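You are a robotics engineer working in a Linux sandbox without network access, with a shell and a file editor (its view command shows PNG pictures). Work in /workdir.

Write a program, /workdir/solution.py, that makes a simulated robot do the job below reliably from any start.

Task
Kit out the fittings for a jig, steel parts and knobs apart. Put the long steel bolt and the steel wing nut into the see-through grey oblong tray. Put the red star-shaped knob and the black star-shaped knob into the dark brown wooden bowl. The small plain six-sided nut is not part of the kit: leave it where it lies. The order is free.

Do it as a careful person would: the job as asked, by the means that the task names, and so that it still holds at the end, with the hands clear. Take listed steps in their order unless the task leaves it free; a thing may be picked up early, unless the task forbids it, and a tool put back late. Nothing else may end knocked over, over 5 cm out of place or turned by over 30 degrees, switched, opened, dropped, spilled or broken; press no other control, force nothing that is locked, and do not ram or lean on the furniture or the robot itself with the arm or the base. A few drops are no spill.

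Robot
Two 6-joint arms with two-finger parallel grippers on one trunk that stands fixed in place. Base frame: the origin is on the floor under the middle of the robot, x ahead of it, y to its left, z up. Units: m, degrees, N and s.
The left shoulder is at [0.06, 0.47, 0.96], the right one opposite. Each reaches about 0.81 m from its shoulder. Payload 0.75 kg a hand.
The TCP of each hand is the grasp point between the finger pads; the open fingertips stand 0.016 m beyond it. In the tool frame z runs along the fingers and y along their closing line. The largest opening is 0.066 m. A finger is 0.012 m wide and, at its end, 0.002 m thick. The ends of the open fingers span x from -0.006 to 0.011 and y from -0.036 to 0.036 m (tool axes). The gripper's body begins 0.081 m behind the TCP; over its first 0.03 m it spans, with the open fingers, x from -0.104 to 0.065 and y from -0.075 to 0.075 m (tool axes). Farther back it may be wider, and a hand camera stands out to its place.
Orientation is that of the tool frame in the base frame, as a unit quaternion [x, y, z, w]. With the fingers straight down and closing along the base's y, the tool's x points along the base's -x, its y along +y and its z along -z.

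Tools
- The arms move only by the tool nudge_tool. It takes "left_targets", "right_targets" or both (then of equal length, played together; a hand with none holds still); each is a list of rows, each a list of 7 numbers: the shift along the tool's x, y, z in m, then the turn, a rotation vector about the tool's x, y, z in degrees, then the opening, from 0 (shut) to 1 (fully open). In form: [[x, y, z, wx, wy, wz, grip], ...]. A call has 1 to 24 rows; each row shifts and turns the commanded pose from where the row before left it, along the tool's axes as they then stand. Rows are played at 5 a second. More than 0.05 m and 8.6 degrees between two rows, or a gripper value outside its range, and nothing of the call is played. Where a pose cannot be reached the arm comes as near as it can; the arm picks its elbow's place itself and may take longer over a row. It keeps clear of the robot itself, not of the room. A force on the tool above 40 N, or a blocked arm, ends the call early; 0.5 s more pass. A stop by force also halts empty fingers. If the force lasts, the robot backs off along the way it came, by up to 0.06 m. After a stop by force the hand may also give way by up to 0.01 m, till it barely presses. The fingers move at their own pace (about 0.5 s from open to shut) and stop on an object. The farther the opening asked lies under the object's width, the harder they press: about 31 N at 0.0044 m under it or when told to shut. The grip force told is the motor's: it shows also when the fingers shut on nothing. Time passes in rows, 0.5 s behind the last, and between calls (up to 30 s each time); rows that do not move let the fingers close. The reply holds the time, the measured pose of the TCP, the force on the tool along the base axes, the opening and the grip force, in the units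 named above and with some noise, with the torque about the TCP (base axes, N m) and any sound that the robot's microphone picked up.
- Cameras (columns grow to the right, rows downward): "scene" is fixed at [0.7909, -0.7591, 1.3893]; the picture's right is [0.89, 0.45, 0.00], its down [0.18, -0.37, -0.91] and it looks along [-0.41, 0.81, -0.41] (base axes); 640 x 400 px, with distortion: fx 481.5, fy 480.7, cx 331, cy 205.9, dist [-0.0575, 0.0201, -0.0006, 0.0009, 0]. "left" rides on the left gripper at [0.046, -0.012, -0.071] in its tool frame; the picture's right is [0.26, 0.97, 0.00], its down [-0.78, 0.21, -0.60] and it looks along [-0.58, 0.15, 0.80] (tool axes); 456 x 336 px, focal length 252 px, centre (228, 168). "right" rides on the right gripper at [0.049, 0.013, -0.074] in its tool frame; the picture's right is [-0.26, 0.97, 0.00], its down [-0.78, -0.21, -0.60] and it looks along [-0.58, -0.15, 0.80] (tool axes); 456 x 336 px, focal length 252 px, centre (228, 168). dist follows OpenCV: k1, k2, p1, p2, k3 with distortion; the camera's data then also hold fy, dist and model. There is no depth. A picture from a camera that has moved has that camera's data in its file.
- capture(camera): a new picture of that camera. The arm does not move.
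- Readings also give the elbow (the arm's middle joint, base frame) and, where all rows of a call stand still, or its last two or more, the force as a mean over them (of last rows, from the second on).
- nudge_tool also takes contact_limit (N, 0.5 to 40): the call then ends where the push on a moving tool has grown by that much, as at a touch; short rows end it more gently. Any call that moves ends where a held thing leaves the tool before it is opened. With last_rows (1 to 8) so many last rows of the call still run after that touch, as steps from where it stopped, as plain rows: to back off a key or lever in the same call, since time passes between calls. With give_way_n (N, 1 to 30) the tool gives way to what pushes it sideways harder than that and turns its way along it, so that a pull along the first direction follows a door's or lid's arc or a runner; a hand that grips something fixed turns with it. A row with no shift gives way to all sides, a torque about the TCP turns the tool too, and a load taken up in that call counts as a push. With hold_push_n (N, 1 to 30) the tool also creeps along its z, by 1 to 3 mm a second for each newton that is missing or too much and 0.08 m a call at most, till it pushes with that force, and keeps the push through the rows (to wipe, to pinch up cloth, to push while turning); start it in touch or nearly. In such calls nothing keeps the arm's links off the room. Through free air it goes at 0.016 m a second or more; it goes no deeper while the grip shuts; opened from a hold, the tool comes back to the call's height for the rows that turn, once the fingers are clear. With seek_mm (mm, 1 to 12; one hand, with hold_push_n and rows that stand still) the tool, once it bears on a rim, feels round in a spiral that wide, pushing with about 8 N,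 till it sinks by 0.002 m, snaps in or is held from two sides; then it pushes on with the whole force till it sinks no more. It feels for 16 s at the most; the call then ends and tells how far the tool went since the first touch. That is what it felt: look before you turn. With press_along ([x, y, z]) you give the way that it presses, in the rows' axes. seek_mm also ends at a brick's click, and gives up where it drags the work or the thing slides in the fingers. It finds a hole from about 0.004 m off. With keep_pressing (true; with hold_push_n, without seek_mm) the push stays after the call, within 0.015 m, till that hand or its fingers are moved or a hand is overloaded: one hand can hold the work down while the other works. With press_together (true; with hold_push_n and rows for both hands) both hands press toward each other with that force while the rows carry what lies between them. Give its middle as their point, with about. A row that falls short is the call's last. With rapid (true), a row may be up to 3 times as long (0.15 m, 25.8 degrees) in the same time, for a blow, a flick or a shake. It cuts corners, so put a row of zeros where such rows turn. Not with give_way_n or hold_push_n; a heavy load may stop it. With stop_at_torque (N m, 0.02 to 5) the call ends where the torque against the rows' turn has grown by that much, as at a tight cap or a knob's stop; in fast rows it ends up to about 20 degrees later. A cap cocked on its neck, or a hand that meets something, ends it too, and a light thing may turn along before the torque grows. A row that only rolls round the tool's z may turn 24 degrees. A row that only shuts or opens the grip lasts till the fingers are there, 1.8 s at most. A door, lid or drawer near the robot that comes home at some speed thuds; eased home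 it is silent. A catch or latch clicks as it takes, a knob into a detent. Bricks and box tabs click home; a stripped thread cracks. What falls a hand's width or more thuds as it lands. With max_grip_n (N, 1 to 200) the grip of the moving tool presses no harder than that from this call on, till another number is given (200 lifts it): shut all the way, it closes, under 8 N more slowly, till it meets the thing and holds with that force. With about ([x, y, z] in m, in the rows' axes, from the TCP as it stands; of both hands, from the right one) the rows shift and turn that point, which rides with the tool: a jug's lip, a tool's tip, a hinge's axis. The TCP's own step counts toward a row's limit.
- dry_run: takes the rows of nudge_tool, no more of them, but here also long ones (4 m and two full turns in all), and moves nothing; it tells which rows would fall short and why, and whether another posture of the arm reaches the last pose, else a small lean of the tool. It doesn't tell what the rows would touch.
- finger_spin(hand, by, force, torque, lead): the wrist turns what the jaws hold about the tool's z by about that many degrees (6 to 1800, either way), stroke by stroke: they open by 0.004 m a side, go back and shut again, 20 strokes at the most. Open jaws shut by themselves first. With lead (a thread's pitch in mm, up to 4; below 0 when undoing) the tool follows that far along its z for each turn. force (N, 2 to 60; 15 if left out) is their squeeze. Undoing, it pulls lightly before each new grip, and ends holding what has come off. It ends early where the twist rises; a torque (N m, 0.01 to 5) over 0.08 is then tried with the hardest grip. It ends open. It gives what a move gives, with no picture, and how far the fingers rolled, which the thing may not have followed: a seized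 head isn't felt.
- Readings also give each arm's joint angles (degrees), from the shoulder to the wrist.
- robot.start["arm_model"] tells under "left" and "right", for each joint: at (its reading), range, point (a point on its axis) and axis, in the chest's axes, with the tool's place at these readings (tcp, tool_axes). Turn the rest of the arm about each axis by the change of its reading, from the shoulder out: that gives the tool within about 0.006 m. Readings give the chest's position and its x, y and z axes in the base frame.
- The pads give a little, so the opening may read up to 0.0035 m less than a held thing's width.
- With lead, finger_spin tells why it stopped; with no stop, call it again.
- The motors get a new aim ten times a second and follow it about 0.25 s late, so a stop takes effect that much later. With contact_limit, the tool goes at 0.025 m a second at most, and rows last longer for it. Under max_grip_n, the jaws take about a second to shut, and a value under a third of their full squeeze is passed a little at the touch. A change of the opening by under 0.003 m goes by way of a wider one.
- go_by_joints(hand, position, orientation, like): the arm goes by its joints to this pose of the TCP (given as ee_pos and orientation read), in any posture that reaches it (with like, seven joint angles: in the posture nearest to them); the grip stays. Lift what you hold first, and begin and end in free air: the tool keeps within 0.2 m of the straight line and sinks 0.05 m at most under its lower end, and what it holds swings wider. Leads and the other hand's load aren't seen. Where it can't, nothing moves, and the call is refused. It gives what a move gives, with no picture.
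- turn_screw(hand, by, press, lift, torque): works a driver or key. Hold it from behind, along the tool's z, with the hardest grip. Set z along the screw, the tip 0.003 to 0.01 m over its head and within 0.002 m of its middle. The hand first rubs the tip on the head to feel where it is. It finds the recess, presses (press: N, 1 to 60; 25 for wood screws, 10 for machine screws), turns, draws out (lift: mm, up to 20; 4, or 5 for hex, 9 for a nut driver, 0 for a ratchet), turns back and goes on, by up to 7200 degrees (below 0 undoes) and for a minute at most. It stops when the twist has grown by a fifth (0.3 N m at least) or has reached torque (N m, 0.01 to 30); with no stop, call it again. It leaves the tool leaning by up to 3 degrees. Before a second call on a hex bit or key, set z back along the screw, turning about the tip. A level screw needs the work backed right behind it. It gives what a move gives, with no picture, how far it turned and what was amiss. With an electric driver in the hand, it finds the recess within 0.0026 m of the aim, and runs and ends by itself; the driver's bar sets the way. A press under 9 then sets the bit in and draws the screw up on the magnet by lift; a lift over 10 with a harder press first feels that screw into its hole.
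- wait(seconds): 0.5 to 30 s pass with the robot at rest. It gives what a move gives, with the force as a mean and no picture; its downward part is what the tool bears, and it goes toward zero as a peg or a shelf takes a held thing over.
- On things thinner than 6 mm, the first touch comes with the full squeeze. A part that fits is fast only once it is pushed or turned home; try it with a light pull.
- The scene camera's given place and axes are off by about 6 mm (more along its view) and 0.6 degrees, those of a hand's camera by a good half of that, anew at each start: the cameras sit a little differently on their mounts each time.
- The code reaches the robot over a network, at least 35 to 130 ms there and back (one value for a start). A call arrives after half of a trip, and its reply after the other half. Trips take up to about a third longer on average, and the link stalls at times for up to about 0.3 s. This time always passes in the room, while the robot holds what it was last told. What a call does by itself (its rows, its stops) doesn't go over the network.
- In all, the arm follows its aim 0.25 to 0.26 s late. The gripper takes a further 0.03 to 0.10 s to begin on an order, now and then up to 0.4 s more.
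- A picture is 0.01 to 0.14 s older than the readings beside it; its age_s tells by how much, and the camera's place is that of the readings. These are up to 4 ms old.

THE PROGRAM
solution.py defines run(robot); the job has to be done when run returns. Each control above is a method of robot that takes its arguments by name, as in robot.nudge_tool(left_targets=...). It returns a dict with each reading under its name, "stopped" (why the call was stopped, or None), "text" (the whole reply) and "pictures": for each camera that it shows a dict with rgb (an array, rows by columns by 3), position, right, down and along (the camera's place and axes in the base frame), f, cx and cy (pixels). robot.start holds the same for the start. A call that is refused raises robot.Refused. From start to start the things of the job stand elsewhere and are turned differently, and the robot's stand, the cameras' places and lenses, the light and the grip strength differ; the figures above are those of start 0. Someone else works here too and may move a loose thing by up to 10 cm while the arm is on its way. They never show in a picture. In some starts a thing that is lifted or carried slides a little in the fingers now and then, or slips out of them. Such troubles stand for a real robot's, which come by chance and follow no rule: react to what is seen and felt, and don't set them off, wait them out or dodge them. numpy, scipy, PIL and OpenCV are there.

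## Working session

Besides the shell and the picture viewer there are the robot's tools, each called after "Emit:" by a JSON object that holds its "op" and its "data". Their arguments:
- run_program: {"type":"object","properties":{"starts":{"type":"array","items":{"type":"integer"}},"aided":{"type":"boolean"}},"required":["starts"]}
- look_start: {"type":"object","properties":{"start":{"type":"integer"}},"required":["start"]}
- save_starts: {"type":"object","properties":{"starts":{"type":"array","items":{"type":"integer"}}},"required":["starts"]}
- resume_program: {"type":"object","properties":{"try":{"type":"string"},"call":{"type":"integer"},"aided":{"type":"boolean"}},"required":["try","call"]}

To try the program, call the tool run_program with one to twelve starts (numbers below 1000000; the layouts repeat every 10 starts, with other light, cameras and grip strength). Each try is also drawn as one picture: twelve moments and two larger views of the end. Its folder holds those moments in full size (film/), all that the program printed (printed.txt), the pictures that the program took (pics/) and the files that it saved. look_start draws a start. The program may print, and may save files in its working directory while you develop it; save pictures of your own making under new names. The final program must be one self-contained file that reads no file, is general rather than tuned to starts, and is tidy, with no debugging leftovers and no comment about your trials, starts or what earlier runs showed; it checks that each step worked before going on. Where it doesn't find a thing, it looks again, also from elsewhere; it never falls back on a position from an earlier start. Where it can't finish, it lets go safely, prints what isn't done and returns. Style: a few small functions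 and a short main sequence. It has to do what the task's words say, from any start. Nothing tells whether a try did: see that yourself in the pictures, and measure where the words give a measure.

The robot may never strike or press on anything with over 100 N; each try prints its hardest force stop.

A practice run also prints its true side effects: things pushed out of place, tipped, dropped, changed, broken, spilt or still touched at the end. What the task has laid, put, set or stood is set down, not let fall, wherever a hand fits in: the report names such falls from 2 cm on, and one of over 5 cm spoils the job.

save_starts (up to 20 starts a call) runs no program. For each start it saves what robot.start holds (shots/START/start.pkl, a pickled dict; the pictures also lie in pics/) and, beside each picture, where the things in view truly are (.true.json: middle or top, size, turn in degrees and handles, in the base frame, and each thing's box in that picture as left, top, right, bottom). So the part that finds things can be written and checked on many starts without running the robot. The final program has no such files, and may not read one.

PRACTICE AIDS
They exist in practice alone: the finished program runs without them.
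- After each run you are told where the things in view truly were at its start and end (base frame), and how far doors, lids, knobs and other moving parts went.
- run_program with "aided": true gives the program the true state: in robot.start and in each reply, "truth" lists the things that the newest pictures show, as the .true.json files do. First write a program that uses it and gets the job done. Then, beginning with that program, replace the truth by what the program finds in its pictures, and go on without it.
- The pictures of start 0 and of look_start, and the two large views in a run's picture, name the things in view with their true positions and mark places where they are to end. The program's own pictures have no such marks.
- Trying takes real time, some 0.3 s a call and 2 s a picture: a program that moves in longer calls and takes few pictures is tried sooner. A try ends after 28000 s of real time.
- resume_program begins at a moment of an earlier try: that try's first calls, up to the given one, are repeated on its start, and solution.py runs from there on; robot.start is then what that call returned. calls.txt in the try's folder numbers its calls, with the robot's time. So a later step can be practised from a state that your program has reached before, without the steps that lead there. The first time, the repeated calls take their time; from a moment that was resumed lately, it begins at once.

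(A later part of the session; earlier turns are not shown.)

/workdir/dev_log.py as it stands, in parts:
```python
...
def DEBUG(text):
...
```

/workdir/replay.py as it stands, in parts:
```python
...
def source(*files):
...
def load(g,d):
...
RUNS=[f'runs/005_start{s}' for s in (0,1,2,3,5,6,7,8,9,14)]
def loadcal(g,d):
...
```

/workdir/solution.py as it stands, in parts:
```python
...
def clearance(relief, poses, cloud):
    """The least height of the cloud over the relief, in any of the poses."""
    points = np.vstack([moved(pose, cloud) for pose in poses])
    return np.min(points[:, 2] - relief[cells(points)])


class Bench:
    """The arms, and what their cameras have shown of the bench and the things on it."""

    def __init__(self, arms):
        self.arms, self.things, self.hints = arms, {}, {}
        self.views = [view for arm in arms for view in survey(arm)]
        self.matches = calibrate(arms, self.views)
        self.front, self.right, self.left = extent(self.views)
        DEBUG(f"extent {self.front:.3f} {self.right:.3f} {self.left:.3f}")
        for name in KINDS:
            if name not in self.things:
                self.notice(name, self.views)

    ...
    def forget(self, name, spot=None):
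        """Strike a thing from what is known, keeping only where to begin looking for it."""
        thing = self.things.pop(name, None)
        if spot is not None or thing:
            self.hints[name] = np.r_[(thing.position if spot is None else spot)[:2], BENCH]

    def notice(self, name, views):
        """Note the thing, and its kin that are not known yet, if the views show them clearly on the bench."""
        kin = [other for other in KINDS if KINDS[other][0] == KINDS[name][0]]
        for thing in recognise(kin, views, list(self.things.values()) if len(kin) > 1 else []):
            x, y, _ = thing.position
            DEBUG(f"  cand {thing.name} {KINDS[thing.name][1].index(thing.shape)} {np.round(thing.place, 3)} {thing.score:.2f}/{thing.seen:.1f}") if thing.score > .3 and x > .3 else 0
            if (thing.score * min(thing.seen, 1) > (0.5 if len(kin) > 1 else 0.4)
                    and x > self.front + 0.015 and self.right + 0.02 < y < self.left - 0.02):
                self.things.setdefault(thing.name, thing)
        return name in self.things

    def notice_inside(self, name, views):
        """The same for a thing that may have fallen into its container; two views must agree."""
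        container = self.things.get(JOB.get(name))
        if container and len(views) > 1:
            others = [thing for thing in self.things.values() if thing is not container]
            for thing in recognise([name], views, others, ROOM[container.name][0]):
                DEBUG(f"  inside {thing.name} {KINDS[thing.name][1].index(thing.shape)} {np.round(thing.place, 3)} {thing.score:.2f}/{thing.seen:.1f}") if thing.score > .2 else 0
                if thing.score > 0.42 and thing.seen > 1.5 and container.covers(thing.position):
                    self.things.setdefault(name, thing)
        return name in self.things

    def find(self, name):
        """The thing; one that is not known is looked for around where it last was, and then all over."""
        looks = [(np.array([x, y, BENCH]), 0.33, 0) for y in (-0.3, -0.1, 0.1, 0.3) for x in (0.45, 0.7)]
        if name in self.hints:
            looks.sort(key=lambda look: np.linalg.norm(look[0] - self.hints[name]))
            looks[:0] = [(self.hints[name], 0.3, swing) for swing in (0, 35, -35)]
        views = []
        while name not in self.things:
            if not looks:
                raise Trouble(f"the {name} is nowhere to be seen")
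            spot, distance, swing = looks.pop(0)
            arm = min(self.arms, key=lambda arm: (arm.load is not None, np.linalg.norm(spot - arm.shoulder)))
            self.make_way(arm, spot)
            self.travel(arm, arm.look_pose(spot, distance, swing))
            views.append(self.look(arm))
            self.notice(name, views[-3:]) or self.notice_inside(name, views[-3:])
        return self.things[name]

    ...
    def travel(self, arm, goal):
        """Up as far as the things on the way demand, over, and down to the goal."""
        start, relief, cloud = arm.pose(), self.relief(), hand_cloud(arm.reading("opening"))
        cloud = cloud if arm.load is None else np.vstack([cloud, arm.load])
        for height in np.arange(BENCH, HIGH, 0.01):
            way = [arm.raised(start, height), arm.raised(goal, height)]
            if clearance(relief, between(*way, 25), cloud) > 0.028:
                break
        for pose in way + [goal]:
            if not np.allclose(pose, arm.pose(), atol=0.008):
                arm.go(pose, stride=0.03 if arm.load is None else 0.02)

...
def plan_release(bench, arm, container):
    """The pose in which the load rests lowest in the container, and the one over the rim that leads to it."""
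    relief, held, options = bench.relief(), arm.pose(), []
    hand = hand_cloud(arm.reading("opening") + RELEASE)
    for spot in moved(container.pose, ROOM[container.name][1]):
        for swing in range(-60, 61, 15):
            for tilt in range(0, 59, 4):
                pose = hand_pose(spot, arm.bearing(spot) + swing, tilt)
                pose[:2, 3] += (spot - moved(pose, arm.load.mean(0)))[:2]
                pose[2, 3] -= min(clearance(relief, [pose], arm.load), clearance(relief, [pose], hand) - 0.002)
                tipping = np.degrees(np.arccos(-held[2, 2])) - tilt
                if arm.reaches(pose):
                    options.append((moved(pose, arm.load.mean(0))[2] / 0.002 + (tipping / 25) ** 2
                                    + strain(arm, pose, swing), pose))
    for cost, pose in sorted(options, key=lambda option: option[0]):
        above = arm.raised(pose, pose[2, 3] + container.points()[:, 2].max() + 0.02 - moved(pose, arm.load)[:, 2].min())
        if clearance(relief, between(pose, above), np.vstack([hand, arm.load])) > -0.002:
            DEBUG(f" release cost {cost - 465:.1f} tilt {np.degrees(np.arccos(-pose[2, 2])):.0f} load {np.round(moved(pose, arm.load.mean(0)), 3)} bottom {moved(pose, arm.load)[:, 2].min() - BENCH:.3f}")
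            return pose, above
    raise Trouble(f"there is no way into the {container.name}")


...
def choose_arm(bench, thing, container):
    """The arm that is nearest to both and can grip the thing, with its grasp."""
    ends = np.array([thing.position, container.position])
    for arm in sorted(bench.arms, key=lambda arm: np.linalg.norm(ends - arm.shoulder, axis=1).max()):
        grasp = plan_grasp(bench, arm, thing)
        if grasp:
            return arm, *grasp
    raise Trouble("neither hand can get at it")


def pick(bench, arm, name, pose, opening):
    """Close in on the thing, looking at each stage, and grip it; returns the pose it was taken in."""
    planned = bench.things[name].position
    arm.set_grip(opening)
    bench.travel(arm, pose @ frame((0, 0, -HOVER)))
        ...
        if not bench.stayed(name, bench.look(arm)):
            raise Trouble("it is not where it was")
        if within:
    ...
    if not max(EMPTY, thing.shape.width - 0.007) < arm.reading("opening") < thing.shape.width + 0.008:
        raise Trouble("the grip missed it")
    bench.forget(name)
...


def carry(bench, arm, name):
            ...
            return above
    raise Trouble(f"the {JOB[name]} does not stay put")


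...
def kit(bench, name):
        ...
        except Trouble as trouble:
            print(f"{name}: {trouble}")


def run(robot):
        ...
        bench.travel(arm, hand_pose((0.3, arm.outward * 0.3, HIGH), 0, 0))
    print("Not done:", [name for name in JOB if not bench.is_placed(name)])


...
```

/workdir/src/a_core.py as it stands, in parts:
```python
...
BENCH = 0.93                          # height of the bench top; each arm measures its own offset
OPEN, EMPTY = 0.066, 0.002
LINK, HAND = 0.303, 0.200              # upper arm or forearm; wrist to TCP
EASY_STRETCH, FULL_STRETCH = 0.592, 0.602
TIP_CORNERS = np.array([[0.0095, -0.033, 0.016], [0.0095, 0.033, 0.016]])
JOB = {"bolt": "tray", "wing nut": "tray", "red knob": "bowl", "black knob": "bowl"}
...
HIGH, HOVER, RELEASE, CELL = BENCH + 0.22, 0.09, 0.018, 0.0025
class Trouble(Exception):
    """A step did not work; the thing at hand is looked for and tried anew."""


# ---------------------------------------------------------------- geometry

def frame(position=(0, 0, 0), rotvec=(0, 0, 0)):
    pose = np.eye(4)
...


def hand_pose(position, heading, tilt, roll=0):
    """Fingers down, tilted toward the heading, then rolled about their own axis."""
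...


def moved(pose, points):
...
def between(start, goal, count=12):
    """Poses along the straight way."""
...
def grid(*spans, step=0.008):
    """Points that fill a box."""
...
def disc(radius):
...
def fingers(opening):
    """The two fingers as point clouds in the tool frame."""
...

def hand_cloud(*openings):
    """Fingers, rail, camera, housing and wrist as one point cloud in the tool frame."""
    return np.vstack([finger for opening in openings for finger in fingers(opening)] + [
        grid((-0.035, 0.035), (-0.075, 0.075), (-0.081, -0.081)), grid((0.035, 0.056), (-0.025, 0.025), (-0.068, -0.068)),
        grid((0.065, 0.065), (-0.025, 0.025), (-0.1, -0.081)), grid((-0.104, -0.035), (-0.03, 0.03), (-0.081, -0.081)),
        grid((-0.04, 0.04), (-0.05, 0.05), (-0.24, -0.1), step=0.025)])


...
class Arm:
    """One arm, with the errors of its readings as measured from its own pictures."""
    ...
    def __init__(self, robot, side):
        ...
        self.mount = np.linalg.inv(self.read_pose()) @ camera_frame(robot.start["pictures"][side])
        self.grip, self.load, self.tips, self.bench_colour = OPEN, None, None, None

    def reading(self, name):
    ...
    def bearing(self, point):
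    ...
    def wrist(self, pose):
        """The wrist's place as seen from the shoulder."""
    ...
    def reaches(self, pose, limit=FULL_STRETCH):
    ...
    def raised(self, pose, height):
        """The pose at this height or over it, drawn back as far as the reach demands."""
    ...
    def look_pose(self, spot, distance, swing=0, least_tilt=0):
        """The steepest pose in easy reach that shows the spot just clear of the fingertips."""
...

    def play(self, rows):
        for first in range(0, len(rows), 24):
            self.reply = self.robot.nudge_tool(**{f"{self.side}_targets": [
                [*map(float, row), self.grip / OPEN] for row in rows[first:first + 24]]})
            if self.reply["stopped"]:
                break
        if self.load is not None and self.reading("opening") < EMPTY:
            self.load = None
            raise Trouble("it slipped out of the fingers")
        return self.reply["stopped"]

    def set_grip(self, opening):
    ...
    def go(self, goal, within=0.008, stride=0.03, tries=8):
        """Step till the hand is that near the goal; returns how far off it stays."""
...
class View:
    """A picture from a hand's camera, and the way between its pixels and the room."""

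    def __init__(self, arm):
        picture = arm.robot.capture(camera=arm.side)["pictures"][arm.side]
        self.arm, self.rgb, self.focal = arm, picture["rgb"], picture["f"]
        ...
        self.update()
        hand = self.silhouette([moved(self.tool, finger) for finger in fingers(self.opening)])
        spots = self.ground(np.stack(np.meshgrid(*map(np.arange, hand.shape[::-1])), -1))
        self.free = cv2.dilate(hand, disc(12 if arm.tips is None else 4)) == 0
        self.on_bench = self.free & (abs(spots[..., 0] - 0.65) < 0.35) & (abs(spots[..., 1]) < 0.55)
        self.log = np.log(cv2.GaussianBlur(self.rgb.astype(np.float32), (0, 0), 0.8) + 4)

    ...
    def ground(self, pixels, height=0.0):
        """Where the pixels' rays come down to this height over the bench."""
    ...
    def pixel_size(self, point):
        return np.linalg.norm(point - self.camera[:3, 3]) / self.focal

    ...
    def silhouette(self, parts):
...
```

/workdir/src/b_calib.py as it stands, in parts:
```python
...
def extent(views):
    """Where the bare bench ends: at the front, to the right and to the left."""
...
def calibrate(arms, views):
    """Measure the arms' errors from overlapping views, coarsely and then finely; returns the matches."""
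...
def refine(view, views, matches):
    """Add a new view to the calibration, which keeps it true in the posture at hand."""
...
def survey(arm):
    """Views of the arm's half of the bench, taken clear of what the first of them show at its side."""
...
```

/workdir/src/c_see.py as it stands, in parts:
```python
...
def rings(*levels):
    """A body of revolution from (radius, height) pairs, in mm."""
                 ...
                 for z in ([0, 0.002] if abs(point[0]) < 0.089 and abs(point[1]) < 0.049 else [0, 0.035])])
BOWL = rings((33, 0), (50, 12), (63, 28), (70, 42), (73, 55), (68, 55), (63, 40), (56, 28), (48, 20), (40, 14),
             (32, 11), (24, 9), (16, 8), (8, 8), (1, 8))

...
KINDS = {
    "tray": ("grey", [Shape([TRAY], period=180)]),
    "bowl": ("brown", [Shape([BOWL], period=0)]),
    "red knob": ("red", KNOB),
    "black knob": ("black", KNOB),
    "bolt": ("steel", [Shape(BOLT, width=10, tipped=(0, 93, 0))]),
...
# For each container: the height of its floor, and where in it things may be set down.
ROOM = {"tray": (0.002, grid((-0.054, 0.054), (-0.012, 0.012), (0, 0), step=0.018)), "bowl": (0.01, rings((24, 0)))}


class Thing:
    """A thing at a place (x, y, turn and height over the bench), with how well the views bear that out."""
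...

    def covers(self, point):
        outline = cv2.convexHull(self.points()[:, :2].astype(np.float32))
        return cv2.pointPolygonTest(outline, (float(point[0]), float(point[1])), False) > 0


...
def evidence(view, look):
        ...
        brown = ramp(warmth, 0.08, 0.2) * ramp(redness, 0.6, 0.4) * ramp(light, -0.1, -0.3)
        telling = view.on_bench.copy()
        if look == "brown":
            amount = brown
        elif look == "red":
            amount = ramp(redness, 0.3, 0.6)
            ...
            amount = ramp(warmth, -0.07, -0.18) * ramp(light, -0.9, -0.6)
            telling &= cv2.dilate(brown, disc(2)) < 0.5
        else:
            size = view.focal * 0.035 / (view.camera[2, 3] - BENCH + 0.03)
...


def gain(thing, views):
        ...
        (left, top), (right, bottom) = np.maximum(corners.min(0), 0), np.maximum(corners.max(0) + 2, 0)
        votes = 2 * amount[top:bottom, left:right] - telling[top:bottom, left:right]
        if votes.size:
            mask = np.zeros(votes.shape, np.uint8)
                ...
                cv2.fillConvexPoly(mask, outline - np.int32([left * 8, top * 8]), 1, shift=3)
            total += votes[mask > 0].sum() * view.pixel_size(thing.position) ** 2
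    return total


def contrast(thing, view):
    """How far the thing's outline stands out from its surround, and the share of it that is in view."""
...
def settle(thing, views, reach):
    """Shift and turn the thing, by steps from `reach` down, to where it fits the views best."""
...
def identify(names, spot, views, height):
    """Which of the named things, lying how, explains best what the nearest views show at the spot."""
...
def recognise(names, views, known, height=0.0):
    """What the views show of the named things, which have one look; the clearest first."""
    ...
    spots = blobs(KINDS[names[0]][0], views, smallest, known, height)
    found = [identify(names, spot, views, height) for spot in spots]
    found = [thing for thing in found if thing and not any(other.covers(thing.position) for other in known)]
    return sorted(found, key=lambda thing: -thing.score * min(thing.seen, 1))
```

```bash
cd /workdir && rm -rf src_old && cp -r src src_old && python3 - <<'E'
import re
def sub(f, old, new, count=1):
    s=open(f).read(); assert old in s,(f,old); open(f,'w').write(s.replace(old,new,count))
A='src/a_core.py'
sub(A,"EASY_STRETCH, FULL_STRETCH = 0.592, 0.602","EASY_STRETCH, FULL_STRETCH = 0.586, 0.602")
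sub(A,'''    """A step did not work; the thing at hand is looked for and tried anew."""
''','''    """A step did not work; the thing at hand is looked for and tried anew."""


class Lost(Trouble):
    """A thing was looked for all over the bench, in vain."""
''')
sub(A,'''def hand_cloud(*openings):
    """Fingers, rail, camera, housing and wrist as one point cloud in the tool frame."""
    return np.vstack([finger for opening in openings for finger in fingers(opening)] + [
        grid((-0.035, 0.035), (-0.075, 0.075), (-0.081, -0.081)), grid((0.035, 0.056), (-0.025, 0.025), (-0.068, -0.068)),
        grid((0.065, 0.065), (-0.025, 0.025), (-0.1, -0.081)), grid((-0.104, -0.035), (-0.03, 0.03), (-0.081, -0.081)),
        grid((-0.04, 0.04), (-0.05, 0.05), (-0.24, -0.1), step=0.025)])
''','''# Rail, camera, camera mount, housing and wrist, in the tool frame.
BODY = np.vstack([grid((-0.035, 0.035), (-0.075, 0.075), (-0.081, -0.081)),
                  grid((0.035, 0.056), (-0.025, 0.025), (-0.068, -0.068)),
                  grid((0.065, 0.065), (-0.025, 0.025), (-0.1, -0.081)),
                  grid((-0.104, -0.035), (-0.03, 0.03), (-0.081, -0.081)),
                  grid((-0.04, 0.04), (-0.05, 0.05), (-0.24, -0.1), step=0.025)])


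def hand_cloud(*openings):
    return np.vstack([BODY] + [finger for opening in openings for finger in fingers(opening)])


def tilt_of(pose):
    return np.degrees(np.arccos(-pose[2, 2]))
''')
sub(A,'''        self.grip, self.load, self.tips, self.bench_colour = OPEN, None, None, None
''','''        self.tips = self.bench_colour = None
        self.grip, self.load, self.source = OPEN, None, None    # what it holds, and the pose it was taken in
''')
sub(A,'''    def play(self, rows):
        for first in range(0, len(rows), 24):
            self.reply = self.robot.nudge_tool(**{f"{self.side}_targets": [
                [*map(float, row), self.grip / OPEN] for row in rows[first:first + 24]]})
            if self.reply["stopped"]:
''','''    def play(self, rows):
        """Play the rows at the present grip; returns why they were stopped, if they were."""
        rows = [[*map(float, row), self.grip / OPEN] for row in rows]
        for first in range(0, len(rows), 24):
            try:
                self.reply = self.robot.nudge_tool(**{f"{self.side}_targets": rows[first:first + 24]})
            except self.robot.Refused as refusal:
                raise Trouble(f"a move was refused: {refusal}") from refusal
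            if self.reply["stopped"]:
''')
sub(A,'''    def __init__(self, arm):
        picture''','''    def __init__(self, arm, *other_arms):
        picture''')
sub(A,'''        hand = self.silhouette([moved(self.tool, finger) for finger in fingers(self.opening)])
        spots = self.ground(np.stack(np.meshgrid(*map(np.arange, hand.shape[::-1])), -1))
        self.free = cv2.dilate(hand, disc(12 if arm.tips is None else 4)) == 0
''','''        hands = self.silhouette([moved(self.tool, finger) for finger in fingers(self.opening)] + [
            moved(other.pose(), part) for other in other_arms for part in (BODY, *fingers(other.reading("opening")))])
        spots = self.ground(np.stack(np.meshgrid(*map(np.arange, hands.shape[::-1])), -1))
        self.areas = np.minimum(self.pixel_size(spots), 0.004).astype(np.float32) ** 2
        self.free = cv2.dilate(hands, disc(12 if arm.tips is None else 4)) == 0
''')
sub(A,"return np.linalg.norm(point - self.camera[:3, 3]) / self.focal","return np.linalg.norm(point - self.camera[:3, 3], axis=-1) / self.focal")

C='src/c_see.py'
sub(C,'''BOWL = rings((33, 0), (50, 12), (63, 28), (70, 42), (73, 55), (68, 55), (63, 40), (56, 28), (48, 20), (40, 14),
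             (32, 11), (24, 9), (16, 8), (8, 8), (1, 8))''','''BOWL = rings((33, 0), (50, 12), (63, 28), (70, 42), (73, 55), (68, 55), (65, 42), (58, 29), (53, 22), (47, 16),
             (41, 11), (34, 7), (26, 6), (18, 6), (10, 6), (2, 6))''')
sub(C,'''ROOM = {"tray": (0.002, grid((-0.054, 0.054), (-0.012, 0.012), (0, 0), step=0.018)), "bowl": (0.01, rings((24, 0)))}''',
'''ROOM = {"tray": (0.002, grid((-0.054, 0.054), (-0.012, 0.012), (0, 0), step=0.018)),
        "bowl": (0.01, rings((22, 0), (29, 0), (36, 0)))}''')
sub(C,'''    def covers(self, point):
        outline = cv2.convexHull(self.points()[:, :2].astype(np.float32))
        return cv2.pointPolygonTest(outline, (float(point[0]), float(point[1])), False) > 0
''','''    def covers(self, point, margin=0.0):
        outline = cv2.convexHull(self.points()[:, :2].astype(np.float32))
        return cv2.pointPolygonTest(outline, (float(point[0]), float(point[1])), True) > margin

    def shifted(self, shift):
        return Thing(self.name, self.shape, self.place + [shift[0], shift[1], 0, 0])
''')
sub(C,'''        telling = view.on_bench.copy()
        if look == "brown":''','''        telling = view.on_bench.copy()
        if look in ("red", "black", "grey"):
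            telling &= (cv2.dilate(brown, disc(2)) if look == "grey" else cv2.erode(brown, disc(2))) < 0.5
        if look == "brown":''')
sub(C,'''            telling &= cv2.dilate(brown, disc(2)) < 0.5
''','')
sub(C,'''        votes = 2 * amount[top:bottom, left:right] - telling[top:bottom, left:right]
''','''        window = np.s_[top:bottom, left:right]
        votes = (2 * amount[window] - telling[window]) * view.areas[window]
''')
sub(C,"total += votes[mask > 0].sum() * view.pixel_size(thing.position) ** 2","total += votes[mask > 0].sum()")
sub(C,'''    found = [identify(names, spot, views, height) for spot in spots]
    found = [thing for thing in found if thing and not any(other.covers(thing.position) for other in known)]
    return''','''    fits, found = [identify(names, spot, views, height) for spot in spots], []
    for thing in sorted(filter(None, fits), key=lambda thing: -thing.gain):
        if not any(other.covers(thing.position, -0.004) for other in known + found):
            found.append(thing)
    return''')
E
cat > src/d_bench.py <<'E'


# ---------------------------------------------------------------- the bench

def cells(points):
    return tuple(np.clip((points[:, :2] + [0, 0.75]) / CELL, 0, 599).astype(int).T)


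def clearance(relief, poses, cloud):
    """The least height of the cloud over the relief, in any of the poses."""
    points = np.vstack([moved(pose, cloud) for pose in poses])
    return np.min(points[:, 2] - relief[cells(points)])


class Bench:
    """The arms, and what their cameras have shown of the bench and the things on it."""

    def __init__(self, arms):
        self.arms, self.things, self.hints = arms, {}, {}
        self.views = [view for arm in arms for view in survey(arm)]
        self.matches = calibrate(arms, self.views)
        self.front, self.right, self.left = extent(self.views)
        DEBUG(f"extent {self.front:.3f} {self.right:.3f} {self.left:.3f}")
        for name in KINDS:
            if name not in self.things:
                self.notice(name, self.views)

    def other(self, arm):
        return self.arms[arm is self.arms[0]]

    def look(self, arm):
        view = View(arm, self.other(arm))
        refine(view, self.views, self.matches)
        return view

    def look_at(self, spot, distance, swing=0):
        """A view of the spot, by the empty hand that is best placed for it."""
        arm = min(self.arms, key=lambda arm: (arm.load is not None, 2 * np.linalg.norm(spot - arm.shoulder)
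                                              + np.linalg.norm(spot - arm.pose()[:3, 3])))
        self.make_way(arm, spot)
        self.travel(arm, arm.look_pose(spot, distance, swing))
        return self.look(arm)

    def is_placed(self, name):
        thing, container = self.things.get(name), self.things.get(JOB[name])
        return bool(thing and container and container.covers(thing.position, 0.006))

    def forget(self, name, spot):
        """Strike a thing from what is known, keeping only where to begin looking for it."""
        self.things.pop(name, None)
        self.hints[name] = np.r_[spot[:2], BENCH]

    def note(self, thing):
        """Keep a thing that has been found; what was laid into it has come along."""
        self.things[thing.name] = thing
        for name, inside in self.things.items():
            if JOB.get(name) == thing.name and inside.place[3] > 0:
                self.things[name] = inside.shifted(thing.position - self.hints[thing.name])

    def notice(self, name, views):
        """Note the thing, and its kin that are not known yet, if the views show them clearly on the bench."""
        kin = [other for other in KINDS if KINDS[other][0] == KINDS[name][0]]
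        for thing in recognise(kin, views, list(self.things.values()) if len(kin) > 1 else []):
            x, y, _ = thing.position
            DEBUG(f"  cand {thing.name} {KINDS[thing.name][1].index(thing.shape)} {np.round(thing.place, 3)} {thing.score:.2f}/{thing.seen:.1f}") if thing.score > .3 and x > .3 else 0
            if (thing.name not in self.things and thing.score * min(thing.seen, 1) > (0.5 if len(kin) > 1 else 0.4)
                    and x > self.front + 0.015 and self.right + 0.02 < y < self.left - 0.02):
                self.note(thing)

    def notice_inside(self, name, views):
        """The same for a thing that may have fallen into its container; several views must agree."""
        container = self.things.get(JOB.get(name))
        if container and name not in self.things:
            others = [thing for thing in self.things.values() if thing is not container]
            for thing in recognise([name], views, others, ROOM[container.name][0]):
                DEBUG(f"  inside {thing.name} {KINDS[thing.name][1].index(thing.shape)} {np.round(thing.place, 3)} {thing.score:.2f}/{thing.seen:.1f}") if thing.score > .2 else 0
                if thing.score > 0.38 and thing.seen > 1.8 and container.covers(thing.position, 0.006):
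                    self.things.setdefault(name, thing)

    def find(self, name):
        """The thing; one that is not known is looked for from three sides where it last was, and then all over."""
        if name in self.things:
            return self.things[name]
        spots = list(grid((0.45, 0.7), (-0.3, 0.3), (BENCH, BENCH), step=0.26))
        spots += [thing.position for thing in self.things.values() if thing.name == JOB.get(name)]
        if name in self.hints:
            spots = sorted(spots + [self.hints[name]], key=lambda spot: np.linalg.norm(spot - self.hints[name]))
        for spot in spots:
            views = []
            for swing in (0, 35, -35):
                views.append(self.look_at(spot, 0.26 + 1.5 * KINDS[name][1][0].radius, swing))
                self.notice(name, views)
                if len(views) == 3:
                    self.notice_inside(name, views)
                if name in self.things:
                    return self.things[name]
        raise Lost(f"the {name} is nowhere to be seen")

    def follow(self, name, views):
        """Fit a thing anew and return how far that shifts it; infinite if the newest view shows it gone."""
        before = self.things[name]
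        self.things[name] = thing = settle(before, views, before.shape.radius / 10)
        shift, (score, seen) = np.linalg.norm(thing.points() - before.points(), axis=1).max(), contrast(thing, views[-1])
        DEBUG(f"  follow {name} {np.round((thing.place - before.place) * [1000, 1000, 57.3, 0], 1)} {score:.2f}/{seen:.1f}")
        if score > 0.35 and seen > 0.2 and shift < 0.018:
            return shift
        self.forget(name, before.position)
        self.notice(name, views[-1:])
        return np.inf

    def relief(self, margin=3, without=None):
        """Heights to keep above: the things, widened by a margin in cells, and whatever stands at the sides."""
        relief = np.full((600, 600), BENCH, np.float32)
        for name, thing in self.things.items():
            if name != without:
                np.maximum.at(relief, cells(thing.points()), thing.points()[:, 2])
        (front, _), (right, left) = cells(np.array([[self.front + 0.03, self.right], [0, self.left]]))
        relief[front:, :right] = relief[front:, left:] = HIGH - 0.02
        return cv2.erode(cv2.dilate(relief, disc(margin + 2)), disc(2))

    def travel(self, arm, goal):
        """Up as far as the things on the way demand, over, and down to the goal."""
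        start, relief, cloud = arm.pose(), self.relief(), hand_cloud(arm.reading("opening"))
        cloud = cloud if arm.load is None else np.vstack([cloud, arm.load])
        for height in np.arange(BENCH, HIGH, 0.01):
            way = [arm.raised(start, height), arm.raised(goal, height)]
            if clearance(relief, between(*way, 25), cloud) > 0.028:
                break
        for pose in way + [goal]:
            if not np.allclose(pose, arm.pose(), atol=0.008):
                arm.go(pose, stride=0.03 if arm.load is None else 0.02)

    def make_way(self, arm, spot):
        """Take the other arm, if it is empty, back to where it overlooks the spot."""
        other = self.other(arm)
        if other.load is None:
            self.travel(other, other.look_pose(spot, 0.47, least_tilt=30))

    def watch(self, arm, name):
        """Whether the other hand's camera shows the container where it is thought to be."""
        return self.follow(name, [View(self.other(arm), arm)]) < 0.008
E
cat > src/e_job.py <<'E'


# ---------------------------------------------------------------- planning

def strain(arm, pose, swing):
    """How awkward a pose is for the arm, with room to lift from it."""
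    return (swing / 60) ** 2 + (max(0, np.linalg.norm(arm.wrist(pose) + [0, 0, 0.04]) - 0.575) / 0.014) ** 2


def grasp_options(arm, thing, container):
    """Poses and openings to grip the thing; first those that are square to it and suit the container too."""
    grip, options = moved(thing.pose, thing.shape.grip), []
    over = container.position + [0, 0, 0.05]
    suited = next((tilt for tilt in range(10, 46, 2) if arm.reaches(hand_pose(over, arm.bearing(over), tilt), 0.58)), 46)
    for swing in range(-90, 91, 5):
        heading = arm.bearing(grip) + swing
        askew = abs((heading - np.degrees(thing.place[2]) + 90) % 180 - 90) if thing.shape.period else 0
        for tilt in range(0, 69, 2):
            pose = hand_pose(grip, heading, tilt) @ frame((-0.003, 0, -0.008))
            pose[2, 3] += max(0, BENCH + 0.002 - moved(pose, np.array([0.009, 0, 0.016]))[2])
            cost = strain(arm, pose, swing) + (askew / 15) ** 2 + ((tilt - suited) / 20) ** 2
            if askew < 60 and arm.reaches(pose):
                options += [(cost, pose, OPEN), (cost + 2, pose, min(OPEN, thing.shape.width + 0.024))]
    return [option[1:] for option in sorted(options, key=lambda option: option[0])]


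def plan_grasp(bench, thing, container):
    """The arm, pose and opening to grip the thing with a clear way in and out; the nearer arm if it can."""
    ends = np.array([thing.position, container.position])
    arms = sorted(bench.arms, key=lambda arm: np.linalg.norm(ends - arm.shoulder, axis=1).max())
    arms = [arm for arm in arms if np.linalg.norm(container.position - arm.shoulder) < 0.8]
    for margin in (3, 1):
        relief = bench.relief(margin, without=thing.name)
        for arm in arms:
            for pose, opening in grasp_options(arm, thing, container):
                way = between(pose, pose @ frame((0, 0, -HOVER)), 8) + between(pose, arm.raised(pose, pose[2, 3] + 0.07), 5)
                if clearance(relief, way, hand_cloud(opening, opening / 2)) > 0 and all(map(arm.reaches, way)):
                    DEBUG(f" grasp {thing.name} {arm.side} margin {margin} tilt {tilt_of(pose):.0f} heading {np.degrees(np.arctan2(-pose[0, 1], pose[1, 1])):.0f} yaw {np.degrees(thing.place[2]):.0f} open {opening:.3f} D {np.linalg.norm(arm.wrist(pose)):.3f}")
                    return arm, pose, opening
    bench.forget(thing.name, thing.position)
    raise Trouble("neither hand can get at it")


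def plan_release(bench, arm, container):
    """The pose in which the load rests low and level in the container, and the one over the rim that leads to it."""
    tight, relief, wide = (bench.relief(margin) for margin in (1, 3, 6))
    hand, middle, options = hand_cloud(arm.reading("opening") + RELEASE), arm.load.mean(0), []
    for spot in moved(container.pose, ROOM[container.name][1]):
        for swing in range(-60, 61, 20):
            for tilt in range(0, 63, 4):
                pose = hand_pose(spot, arm.bearing(spot) + swing, tilt)
                pose[:2, 3] += (spot - moved(pose, middle))[:2]
                pose[2, 3] -= min(clearance(tight, [pose], arm.load), clearance(relief, [pose], hand) - 0.002)
                cramped = max(0, -clearance(wide, [pose], np.vstack([hand, arm.load])))
                if arm.reaches(pose):
                    options.append((moved(pose, middle)[2] / 0.002 + cramped / 0.008 + strain(arm, pose, swing)
                                    + ((tilt - tilt_of(arm.source)) / 14) ** 2, pose))
    for cost, pose in sorted(options, key=lambda option: option[0]):
        above = arm.raised(pose, pose[2, 3] + container.points()[:, 2].max() + 0.02 - moved(pose, arm.load)[:, 2].min())
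        way = between(pose, above)
        if min(clearance(relief, way, hand), clearance(tight, way, arm.load)) > -0.002:
            DEBUG(f" release cost {cost - 465:.1f} tilt {tilt_of(pose):.0f} load {np.round(moved(pose, middle) - container.position, 3)} bottom {moved(pose, arm.load)[:, 2].min() - BENCH:.3f} D {np.linalg.norm(arm.wrist(pose)):.3f} back {np.linalg.norm((above - pose)[:2, 3]):.3f} wide {clearance(wide, [pose], hand):.3f}")
            return pose, above
    raise Trouble(f"there is no way into the {container.name}")


# ---------------------------------------------------------------- the job

def pick(bench, arm, name, pose, opening):
    """Close in on the thing, looking at each stage, and grip it."""
    planned, views = bench.things[name].position, []
    arm.set_grip(opening)
    bench.travel(arm, pose @ frame((0, 0, -HOVER)))
    if not bench.watch(arm, JOB[name]):
        raise Trouble(f"the {JOB[name]} is not where it was")
    for back, within in ((0.04, 0.006), (0.014, 0.005), (0, 0.0015), (None, None)):
        views.append(bench.look(arm))
        if bench.follow(name, views[-2:]) == np.inf:
            raise Trouble("it is not where it was")
        if within:
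            arm.go(frame(bench.things[name].position - planned) @ pose @ frame((0, 0, -back)), within, 0.012)
    thing, arm.source = bench.things[name], arm.pose()
    bench.forget(name, thing.position)
    arm.set_grip(0)
    DEBUG(f" gripped {name} {arm.reading('opening')} {arm.reading('grasp_force')} at {np.round(moved(np.linalg.inv(arm.source) @ thing.pose, thing.shape.grip) * 1000, 1)}")
    if not max(EMPTY, thing.shape.width - 0.007) < arm.reading("opening") < thing.shape.width + 0.008:
        raise Trouble("the grip missed it")
    arm.load = moved(np.linalg.inv(arm.source), thing.points())


def lower(bench, arm, name):
    """Bring the load down into its container, which the other hand's camera watches; returns the way out."""
    for _ in range(5):
        container = bench.find(JOB[name])
        bench.make_way(arm, container.position)
        way = between(*plan_release(bench, arm, container), 4)
        bench.travel(arm, way[3])
        if bench.watch(arm, container.name):
            arm.go(way[1], 0.005, 0.012, 4)
            arm.go(way[0], 0.003, 0.012, 3)
            if bench.watch(arm, container.name):
                return way[1], way[3]
            arm.go(way[3], stride=0.012)
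    raise Trouble(f"the {JOB[name]} does not stay put")


def let_go(arm, way_out):
    """Open the fingers a little, draw them away through the poses, and open them fully."""
    arm.load = None
    arm.set_grip(max(arm.grip, arm.reading("opening") + RELEASE * (arm.grip == 0)))
    for pose in way_out:
        arm.go(pose, 0.006, 0.012)
    arm.set_grip(OPEN)


def transfer(bench, name):
    """Take one thing to its container and set it down there."""
    thing, container = bench.things[name], bench.things[JOB[name]]
    arm, pose, opening = plan_grasp(bench, thing, container)
    bench.make_way(arm, container.position)
    pick(bench, arm, name, pose, opening)
    try:
        way_out = lower(bench, arm, name)
    finally:
        if arm.load is None:
            bench.forget(name, arm.pose()[:3, 3])
    laid = thing.shifted(moved(arm.pose(), arm.load.mean(0)) - thing.points().mean(0))
    let_go(arm, way_out)
    bench.things[name] = laid


def confirm(bench, name):
    """Look into the container and check that the thing lies there."""
    spot, container = moved(bench.things[name].pose, bench.things[name].shape.middle), JOB[name]
    view = bench.look_at(spot, 0.22)
    bench.forget(name, spot)
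    thing = identify([name], spot, [view], ROOM[container][0])
    DEBUG(f" confirm {name} {KINDS[name][1].index(thing.shape)} {np.round((moved(thing.pose, thing.shape.middle) - spot) * 1000)} {thing.score:.2f}/{thing.seen:.1f}") if thing else 0
    if bench.follow(container, [view]) < np.inf and thing and thing.score * thing.seen > 0.28:
        bench.things[name] = thing
    if not bench.is_placed(name):
        raise Trouble(f"it is not seen in the {container}")


def clear_hands(bench):
    """Set what a hand still holds back where it came from, and lift the hands off the bench, open."""
    for arm in bench.arms:
        if arm.load is not None:
            bench.travel(arm, arm.source)
        if arm.grip < OPEN or arm.pose()[2, 3] < BENCH + 0.06:
            let_go(arm, [arm.raised(arm.pose(), BENCH + 0.1)])


def kit(bench, name):
    """See to it that one thing lies in its container, looking for it anew after any trouble."""
    for _ in range(8):
        try:
            clear_hands(bench)
            bench.find(JOB[name])
            bench.find(name)
            if not bench.is_placed(name):
                transfer(bench, name)
            return confirm(bench, name)
        except Trouble as trouble:
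            print(f"{name}: {trouble}")
            if isinstance(trouble, Lost):
                return


def run(robot):
    bench = Bench([Arm(robot, "right"), Arm(robot, "left")])
    for name in 2 * list(JOB):          # the second round checks that it all still holds
        kit(bench, name)
    clear_hands(bench)
    for arm in bench.arms:
        bench.travel(arm, hand_pose((0.3, arm.outward * 0.3, HIGH), 0, 0))
    print("Not done:", [name for name in JOB if not bench.is_placed(name)])
E
cat > p1.py <<'E'
from replay import *
g=source('a_core.py','b_calib.py','c_see.py','d_bench.py','e_job.py'); g['DEBUG']=print
def mk(d):
    arms,V=loadcal(g,d)
    S=[v for h in arms for v in [w for w in V if w.arm.side==h][:7]]
    B=g['Bench'].__new__(g['Bench']); B.arms=list(arms.values()); B.things={}; B.hints={}; B.views=S
    B.front,B.right,B.left=g['extent'](S)
    for name in g['KINDS']:
        if name not in B.things: B.notice(name,S)
    return B
def plan(B,name):
    th,co=B.things[name],B.things[g['JOB'][name]]
    t0=time.time(); arm,pose,op=g['plan_grasp'](B,th,co); t1=time.time()
    arm.source=pose; arm.load=g['moved'](np.linalg.inv(pose),th.points()); B.forget(name,th.position)
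    arm.reply=dict(arm.reply); arm.reply[arm.side+'_opening']=th.shape.width
    p,a=g['plan_release'](B,arm,co); print('    times %.1f %.1f'%(t1-t0,time.time()-t1))
    c=g['moved'](p,arm.load.mean(0))
    if co.name=='bowl': c=co.position+(c-co.position)*.7
    rel=p@np.linalg.inv(pose)@th.pose
    B.things[name]=g['Thing'](name,th.shape,(*(c if co.name=='bowl' else rel[:3,3])[:2],np.arctan2(rel[1,0],rel[0,0]),g['ROOM'][co.name][0])); arm.load=None
if __name__=='__main__':
  for d in RUNS[int(sys.argv[1])::2]:
    print('==',d); B=mk(d)
    for name in g['JOB']:
        try: plan(B,name)
        except g['Trouble'] as t: print('TROUBLE',name,t)
E
(python3 p1.py 0 > o0.txt 2>&1 & python3 p1.py 1 > o1.txt 2>&1; wait); cat o0.txt o1.txt
```

```text
== runs/005_start0
  cand tray 0 [ 0.59 -0.16 -0.28  0.  ] 0.96/2.1
  cand bowl 0 [0.52 0.06 0.   0.  ] 0.93/2.7
  cand red knob 0 [0.46 0.2  0.   0.  ] 0.81/2.8
  cand black knob 0 [0.73 0.21 0.   0.  ] 0.74/2.8
  cand nut 0 [ 0.74 -0.06  0.    0.  ] 0.77/3.0
  cand bolt 0 [ 0.49 -0.34  5.51  0.  ] 0.69/3.0
  cand wing nut 0 [ 0.57 -0.27  1.77  0.  ] 0.66/2.0
  cand nut 0 [ 0.32 -0.1   0.    0.  ] 0.36/3.0
 grasp bolt right margin 3 tilt 20 heading -43 yaw 316 open 0.066 D 0.455
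 release cost 5.2 tilt 20 load [-0.04  0.01  0.01] bottom 0.002 D 0.549 back 0.000 wide 0.002
    times 0.2 1.0
 grasp wing nut right margin 3 tilt 20 heading 96 yaw 101 open 0.066 D 0.562
 release cost 6.3 tilt 28 load [0.02 0.01 0.01] bottom 0.002 D 0.568 back 0.000 wide 0.003
    times 0.2 1.0
 grasp red knob left margin 3 tilt 24 heading -34 yaw 0 open 0.066 D 0.440
 release cost 14.2 tilt 36 load [ 0.02 -0.01  0.02] bottom 0.006 D 0.546 back 0.000 wide 0.009
    times 0.3 3.2
 grasp black knob left margin 3 tilt 54 heading -21 yaw 0 open 0.066 D 0.569
 release cost 20.5 tilt 36 load [-0.02  0.02  0.03] bottom 0.012 D 0.516 back 0.000 wide -0.003
    times 0.2 3.2
== runs/005_start2
  cand tray 0 [ 0.51 -0.15  0.74  0.  ] 0.96/2.8
  cand bowl 0 [0.7  0.09 0.   0.  ] 0.90/2.5
  cand red knob 0 [0.57 0.23 0.   0.  ] 0.82/1.8
  cand black knob 0 [0.8  0.24 0.   0.  ] 0.67/3.0
  cand bolt 0 [ 0.69 -0.31  4.06  0.  ] 0.78/3.0
  cand wing nut 0 [ 0.76 -0.2   2.74  0.  ] 0.78/3.0
  cand bolt 0 [0.3  0.17 4.65 0.  ] 0.55/0.9
  cand nut 0 [ 0.33 -0.01  0.    0.  ] 0.45/3.0
  cand bolt 0 [0.3  0.17 4.65 0.  ] 0.55/0.9
  cand nut 0 [ 0.33 -0.01  0.    0.  ] 0.45/3.0
 grasp bolt right margin 3 tilt 36 heading 44 yaw 233 open 0.066 D 0.567
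 release cost 5.7 tilt 36 load [ 0.01 -0.01  0.01] bottom 0.002 D 0.472 back 0.000 wide -0.004
    times 0.2 1.1
 grasp wing nut right margin 3 tilt 60 heading 6 yaw 157 open 0.066 D 0.589
 release cost 10.1 tilt 40 load [0.03 0.04 0.01] bottom 0.002 D 0.505 back 0.000 wide -0.013
    times 0.2 1.1
 grasp red knob left margin 3 tilt 46 heading -25 yaw 0 open 0.066 D 0.442
 release cost 22.6 tilt 56 load [-0.02  0.    0.04] bottom 0.026 D 0.577 back 0.008 wide -0.001
    times 0.3 3.0
TROUBLE black knob neither hand can get at it
== runs/005_start5
  cand tray 0 [ 0.52 -0.09  0.05  0.  ] 0.77/3.0
  cand bowl 0 [0.49 0.07 0.   0.  ] 0.87/3.0
  cand red knob 0 [0.56 0.29 0.   0.  ] 0.77/2.9
  cand black knob 0 [0.64 0.29 0.   0.  ] 0.79/3.0
  cand nut 0 [ 0.66 -0.    0.    0.  ] 0.78/3.0
  cand wing nut 0 [ 0.55 -0.3   0.97  0.  ] 0.70/1.9
  cand bolt 0 [ 0.47 -0.33  5.43  0.  ] 0.60/2.7
  cand wing nut 0 [ 0.36 -0.1   1.52  0.  ] 0.47/1.2
  cand wing nut 0 [ 0.43 -0.01  2.04  0.  ] 0.31/2.4
 grasp bolt right margin 3 tilt 18 heading -47 yaw 311 open 0.066 D 0.452
 release cost 5.5 tilt 16 load [-0.04 -0.    0.01] bottom 0.002 D 0.560 back 0.000 wide 0.002
    times 0.2 1.1
 grasp wing nut right margin 3 tilt 18 heading 54 yaw 56 open 0.066 D 0.502
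 release cost 6.8 tilt 28 load [0.02 0.01 0.01] bottom 0.002 D 0.559 back 0.000 wide -0.002
    times 0.2 1.0
 grasp red knob left margin 3 tilt 14 heading -20 yaw 0 open 0.066 D 0.521
 release cost 14.3 tilt 24 load [ 0.02 -0.01  0.02] bottom 0.007 D 0.565 back 0.008 wide 0.016
    times 0.3 3.4
 grasp black knob left margin 3 tilt 22 heading -17 yaw 0 open 0.066 D 0.561
 release cost 18.9 tilt 32 load [-0.02  0.02  0.03] bottom 0.017 D 0.488 back 0.000 wide -0.005
    times 0.2 3.4
== runs/005_start7
  cand tray 0 [ 0.44 -0.05  1.4   0.  ] 0.96/2.7
  cand bowl 0 [0.5  0.14 0.   0.  ] 0.96/2.5
  cand bowl 0 [ 0.86 -0.43  0.    0.  ] 0.45/1.1
  cand red knob 0 [0.51 0.36 0.   0.  ] 0.76/3.0
  cand black knob 0 [0.74 0.24 0.   0.  ] 0.72/3.0
  cand wing nut 0 [ 0.6  -0.17  0.15  0.  ] 0.77/3.0
  cand nut 0 [0.74 0.06 0.   0.  ] 0.76/3.0
  cand bolt 0 [ 0.46 -0.3   2.72  0.  ] 0.70/3.0
  cand nut 0 [0.32 0.2  0.   0.  ] 0.40/2.8
  cand bolt 0 [ 0.73 -0.4   3.04  0.  ] 0.38/1.5
  cand bolt 0 [ 0.65 -0.42  2.58  0.  ] 0.36/1.6
  cand bolt 0 [ 0.39 -0.45  2.79  0.  ] 0.35/0.4
 grasp bolt right margin 3 tilt 10 heading -21 yaw 156 open 0.066 D 0.450
 release cost 5.1 tilt 12 load [-0.01 -0.04  0.01] bottom 0.003 D 0.537 back 0.000 wide 0.002
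    times 0.2 1.1
 grasp wing nut right margin 3 tilt 24 heading 9 yaw 9 open 0.066 D 0.566
 release cost 5.3 tilt 24 load [0.02 0.03 0.01] bottom 0.002 D 0.559 back 0.000 wide 0.002
    times 0.2 1.1
 grasp red knob left margin 3 tilt 10 heading -14 yaw 0 open 0.066 D 0.472
 release cost 14.2 tilt 20 load [ 0.02 -0.01  0.02] bottom 0.007 D 0.540 back 0.000 wide 0.016
    times 0.3 3.4
 grasp black knob left margin 3 tilt 52 heading -18 yaw 0 open 0.066 D 0.570
 release cost 21.1 tilt 32 load [-0.03  0.01  0.03] bottom 0.012 D 0.460 back 0.000 wide -0.001
    times 0.2 3.4
== runs/005_start9
  cand tray 0 [ 0.53 -0.2   0.2   0.  ] 0.95/1.9
  cand bowl 0 [ 0.44 -0.01  0.    0.  ] 0.88/2.6
  cand red knob 0 [0.46 0.19 0.   0.  ] 0.82/2.7
  cand black knob 0 [0.62 0.2  0.   0.  ] 0.81/3.0
  cand nut 0 [ 0.74 -0.1   0.    0.  ] 0.77/3.0
  cand bolt 0 [ 0.62 -0.4   2.62  0.  ] 0.70/2.9
  cand wing nut 0 [ 0.53 -0.38  2.12  0.  ] 0.69/3.0
  cand nut 0 [ 0.33 -0.    0.    0.  ] 0.39/3.0
 grasp bolt right margin 3 tilt 14 heading -28 yaw 150 open 0.066 D 0.559
 release cost 5.1 tilt 16 load [-0.04 -0.01  0.01] bottom 0.002 D 0.493 back 0.000 wide 0.002
    times 0.2 1.1
 grasp wing nut right margin 3 tilt 10 heading -54 yaw 121 open 0.066 D 0.497
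 release cost 5.9 tilt 16 load [0.04 0.01 0.01] bottom 0.002 D 0.557 back 0.000 wide 0.002
    times 0.2 1.0
 grasp red knob left margin 3 tilt 22 heading -35 yaw 0 open 0.066 D 0.455
 release cost 14.3 tilt 32 load [ 0.02 -0.01  0.02] bottom 0.007 D 0.557 back 0.000 wide 0.014
    times 0.3 3.3
 grasp black knob left margin 3 tilt 28 heading -25 yaw 0 open 0.066 D 0.559
 release cost 19.1 tilt 28 load [-0.02  0.02  0.03] bottom 0.020 D 0.530 back 0.000 wide -0.003
    times 0.2 3.3
== runs/005_start1
  cand tray 0 [ 0.46 -0.   -0.13  0.  ] 0.96/2.5
  cand bowl 0 [0.45 0.2  0.   0.  ] 0.89/2.9
  cand bowl 0 [ 0.83 -0.54  0.    0.  ] 0.43/0.6
  cand bowl 0 [ 0.44 -0.55  0.    0.  ] 0.44/0.6
  cand red knob 0 [0.46 0.32 0.   0.  ] 0.82/1.9
  cand black knob 0 [0.64 0.32 0.   0.  ] 0.77/3.0
  cand wing nut 0 [ 0.61 -0.06  0.6   0.  ] 0.78/3.0
  cand nut 0 [0.74 0.07 0.   0.  ] 0.78/3.0
  cand nut 0 [0.32 0.1  0.   0.  ] 0.40/2.0
  cand bolt 0 [ 0.56 -0.31  4.79  0.  ] 0.34/2.0
  cand wing nut 0 [ 0.68 -0.55  2.09  0.  ] 0.39/0.3
  cand bolt 0 [ 0.71 -0.56  2.79  0.  ] 0.34/0.1
Traceback (most recent call last):
  File "/workdir/p1.py", line 25, in <module>
    try: plan(B,name)
         ~~~~^^^^^^^^
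  File "/workdir/p1.py", line 12, in plan
    th,co=B.things[name],B.things[g['JOB'][name]]
          ~~~~~~~~^^^^^^
KeyError: 'bolt'
```

```bash
cd /workdir && sed -i "s/except g\['Trouble'\] as t/except (g['Trouble'],KeyError) as t/" p1.py && cat > p2.py <<'E'
from p1 import *
B=mk('runs/005_start2'); th=B.things['black knob']; arm=B.arms[1]
print(arm.errors*1000, arm.shoulder, arm.model['range'])
hp,fr,cl,be,hc=[g[k] for k in('hand_pose','frame','clearance','between','hand_cloud')]
grip=g['moved'](th.pose,th.shape.grip); relief=B.relief(3,without=th.name)
for tilt in range(54,76,2):
    pose=hp(grip,arm.bearing(grip),tilt)@fr((-.003,0,-.008))
    w1=be(pose,pose@fr((0,0,-.09)),8); w2=be(pose,arm.raised(pose,pose[2,3]+.07),5)
    w=arm.wrist(pose); s=np.linalg.norm(w); out=np.linalg.norm(w[:2]); slope=np.arctan2(w[2],out)-np.arccos(min(1,s/.606))
    print(tilt,'D %.3f'%s,'under %.2f'%(np.r_[np.sin(slope)*w[:2]/out,-np.cos(slope)]@pose[:3,2]),arm.reaches(pose),all(map(arm.reaches,w1)),all(map(arm.reaches,w2)),'%.4f %.4f'%(cl(relief,w1,hc(.066,.033)),cl(relief,w2,hc(.066,.033))))
E
python3 p2.py | tail -14; python3 p1.py 1 | grep -v cand
```

```text
  cand bolt 0 [0.3  0.17 4.65 0.  ] 0.55/0.9
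  cand nut 0 [ 0.33 -0.01  0.    0.  ] 0.45/3.0
[  5.61  13.2  -22.12  47.95 -67.05  31.86   1.01  -1.62  -3.22  -3.33   4.41   0.4   -5.17   3.01   2.08] [0.06 0.47 0.96] [[-175.0, 175.0], [-104.0, 70.0], [0.0, 0.0], [2.0, 178.0], [-175.0, 175.0], [-105.0, 126.0], [-175.0, 175.0]]
54 D 0.631 under 0.73 False False False 0.0174 0.0174
56 D 0.626 under 0.70 False False False 0.0176 0.0176
58 D 0.621 under 0.67 False False False 0.0177 0.0177
60 D 0.616 under 0.64 False False False 0.0178 0.0178
62 D 0.612 under 0.60 False False False 0.0140 0.0140
64 D 0.607 under 0.57 False False False 0.0103 0.0103
66 D 0.603 under 0.45 False False False 0.0066 0.0066
68 D 0.600 under 0.36 True False True 0.0029 0.0029
70 D 0.596 under 0.28 True False True -0.0008 -0.0008
72 D 0.593 under 0.21 True False True -0.0045 -0.0045
74 D 0.590 under 0.14 False False False -0.0081 -0.0081
== runs/005_start1
TROUBLE bolt 'bolt'
 grasp wing nut right margin 3 tilt 40 heading 32 yaw 34 open 0.037 D 0.572
 release cost 5.7 tilt 36 load [-0.02  0.01  0.01] bottom 0.002 D 0.527 back 0.000 wide -0.000
    times 0.5 1.1
 grasp red knob left margin 3 tilt 10 heading -45 yaw 0 open 0.066 D 0.448
 release cost 13.9 tilt 16 load [0.02 0.   0.02] bottom 0.008 D 0.484 back 0.000 wide 0.012
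    times 0.6 3.5
 grasp black knob left margin 3 tilt 20 heading -15 yaw 0 open 0.066 D 0.562
 release cost 18.4 tilt 28 load [-0.03  0.    0.03] bottom 0.017 D 0.412 back 0.000 wide -0.004
    times 0.2 3.5
== runs/005_start3
 grasp bolt right margin 3 tilt 32 heading 26 yaw 206 open 0.066 D 0.453
 release cost 5.9 tilt 32 load [-0.04 -0.    0.01] bottom 0.002 D 0.571 back 0.003 wide 0.002
    times 0.2 1.0
 grasp wing nut right margin 3 tilt 40 heading -23 yaw 126 open 0.066 D 0.576
 release cost 6.9 tilt 40 load [0.02 0.01 0.01] bottom 0.002 D 0.569 back 0.000 wide -0.012
    times 0.3 1.0
 grasp red knob left margin 3 tilt 10 heading -22 yaw 0 open 0.066 D 0.508
 release cost 14.1 tilt 20 load [ 0.02 -0.01  0.02] bottom 0.007 D 0.554 back 0.000 wide 0.015
    times 0.3 3.6
 grasp black knob left margin 3 tilt 42 heading -24 yaw 0 open 0.066 D 0.569
 release cost 20.2 tilt 36 load [-0.03  0.    0.04] bottom 0.020 D 0.461 back 0.000 wide -0.004
    times 0.2 3.5
== runs/005_start6
 grasp bolt right margin 3 tilt 10 heading 59 yaw 241 open 0.066 D 0.383
 release cost 5.1 tilt 12 load [-0.03 -0.02  0.01] bottom 0.002 D 0.442 back 0.000 wide 0.002
    times 0.2 1.1
 grasp wing nut right margin 3 tilt 18 heading -41 yaw 130 open 0.066 D 0.565
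 release cost 5.4 tilt 16 load [0.03 0.02 0.01] bottom 0.002 D 0.490 back 0.000 wide 0.002
    times 0.2 1.1
 grasp red knob left margin 3 tilt 10 heading -39 yaw 0 open 0.066 D 0.418
 release cost 14.2 tilt 12 load [0.02 0.01 0.02] bottom 0.010 D 0.550 back 0.000 wide 0.009
    times 0.3 3.6
 grasp black knob left margin 3 tilt 10 heading -37 yaw 0 open 0.066 D 0.530
 release cost 19.9 tilt 12 load [-0.03 -0.    0.04] bottom 0.021 D 0.534 back 0.000 wide -0.004
    times 0.3 3.5
== runs/005_start8
 grasp bolt right margin 3 tilt 10 heading 55 yaw 236 open 0.066 D 0.452
 release cost 5.1 tilt 12 load [ 0.03 -0.02  0.01] bottom 0.002 D 0.494 back 0.000 wide 0.002
    times 0.2 1.1
 grasp wing nut right margin 3 tilt 10 heading 24 yaw 26 open 0.066 D 0.418
 release cost 5.4 tilt 8 load [-0.01  0.02  0.01] bottom 0.002 D 0.503 back 0.000 wide 0.002
    times 0.2 1.1
 grasp red knob left margin 3 tilt 20 heading -39 yaw 0 open 0.066 D 0.380
 release cost 14.3 tilt 32 load [ 0.02 -0.01  0.02] bottom 0.006 D 0.548 back 0.000 wide 0.013
    times 0.3 3.3
 grasp black knob left margin 3 tilt 20 heading -19 yaw 0 open 0.066 D 0.556
 release cost 19.2 tilt 20 load [-0.02  0.02  0.03] bottom 0.020 D 0.554 back 0.000 wide -0.001
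    times 0.2 3.4
== runs/005_start14
 grasp bolt right margin 3 tilt 10 heading -44 yaw 311 open 0.066 D 0.375
 release cost 5.0 tilt 8 load [ 0.02 -0.03  0.01] bottom 0.002 D 0.451 back 0.000 wide 0.002
    times 0.2 1.1
 grasp wing nut right margin 3 tilt 22 heading -29 yaw 146 open 0.066 D 0.565
 release cost 5.4 tilt 20 load [0.   0.02 0.01] bottom 0.002 D 0.424 back 0.000 wide 0.002
    times 0.2 1.1
 grasp red knob left margin 3 tilt 22 heading -43 yaw 0 open 0.066 D 0.396
 release cost 14.0 tilt 32 load [ 0.02 -0.01  0.02] bottom 0.007 D 0.561 back 0.003 wide 0.013
    times 0.3 3.5
 grasp black knob left margin 3 tilt 22 heading -34 yaw 0 open 0.066 D 0.496
 release cost 19.1 tilt 32 load [-0.03 -0.    0.03] bottom 0.017 D 0.536 back 0.000 wide -0.005
    times 0.3 3.7
```

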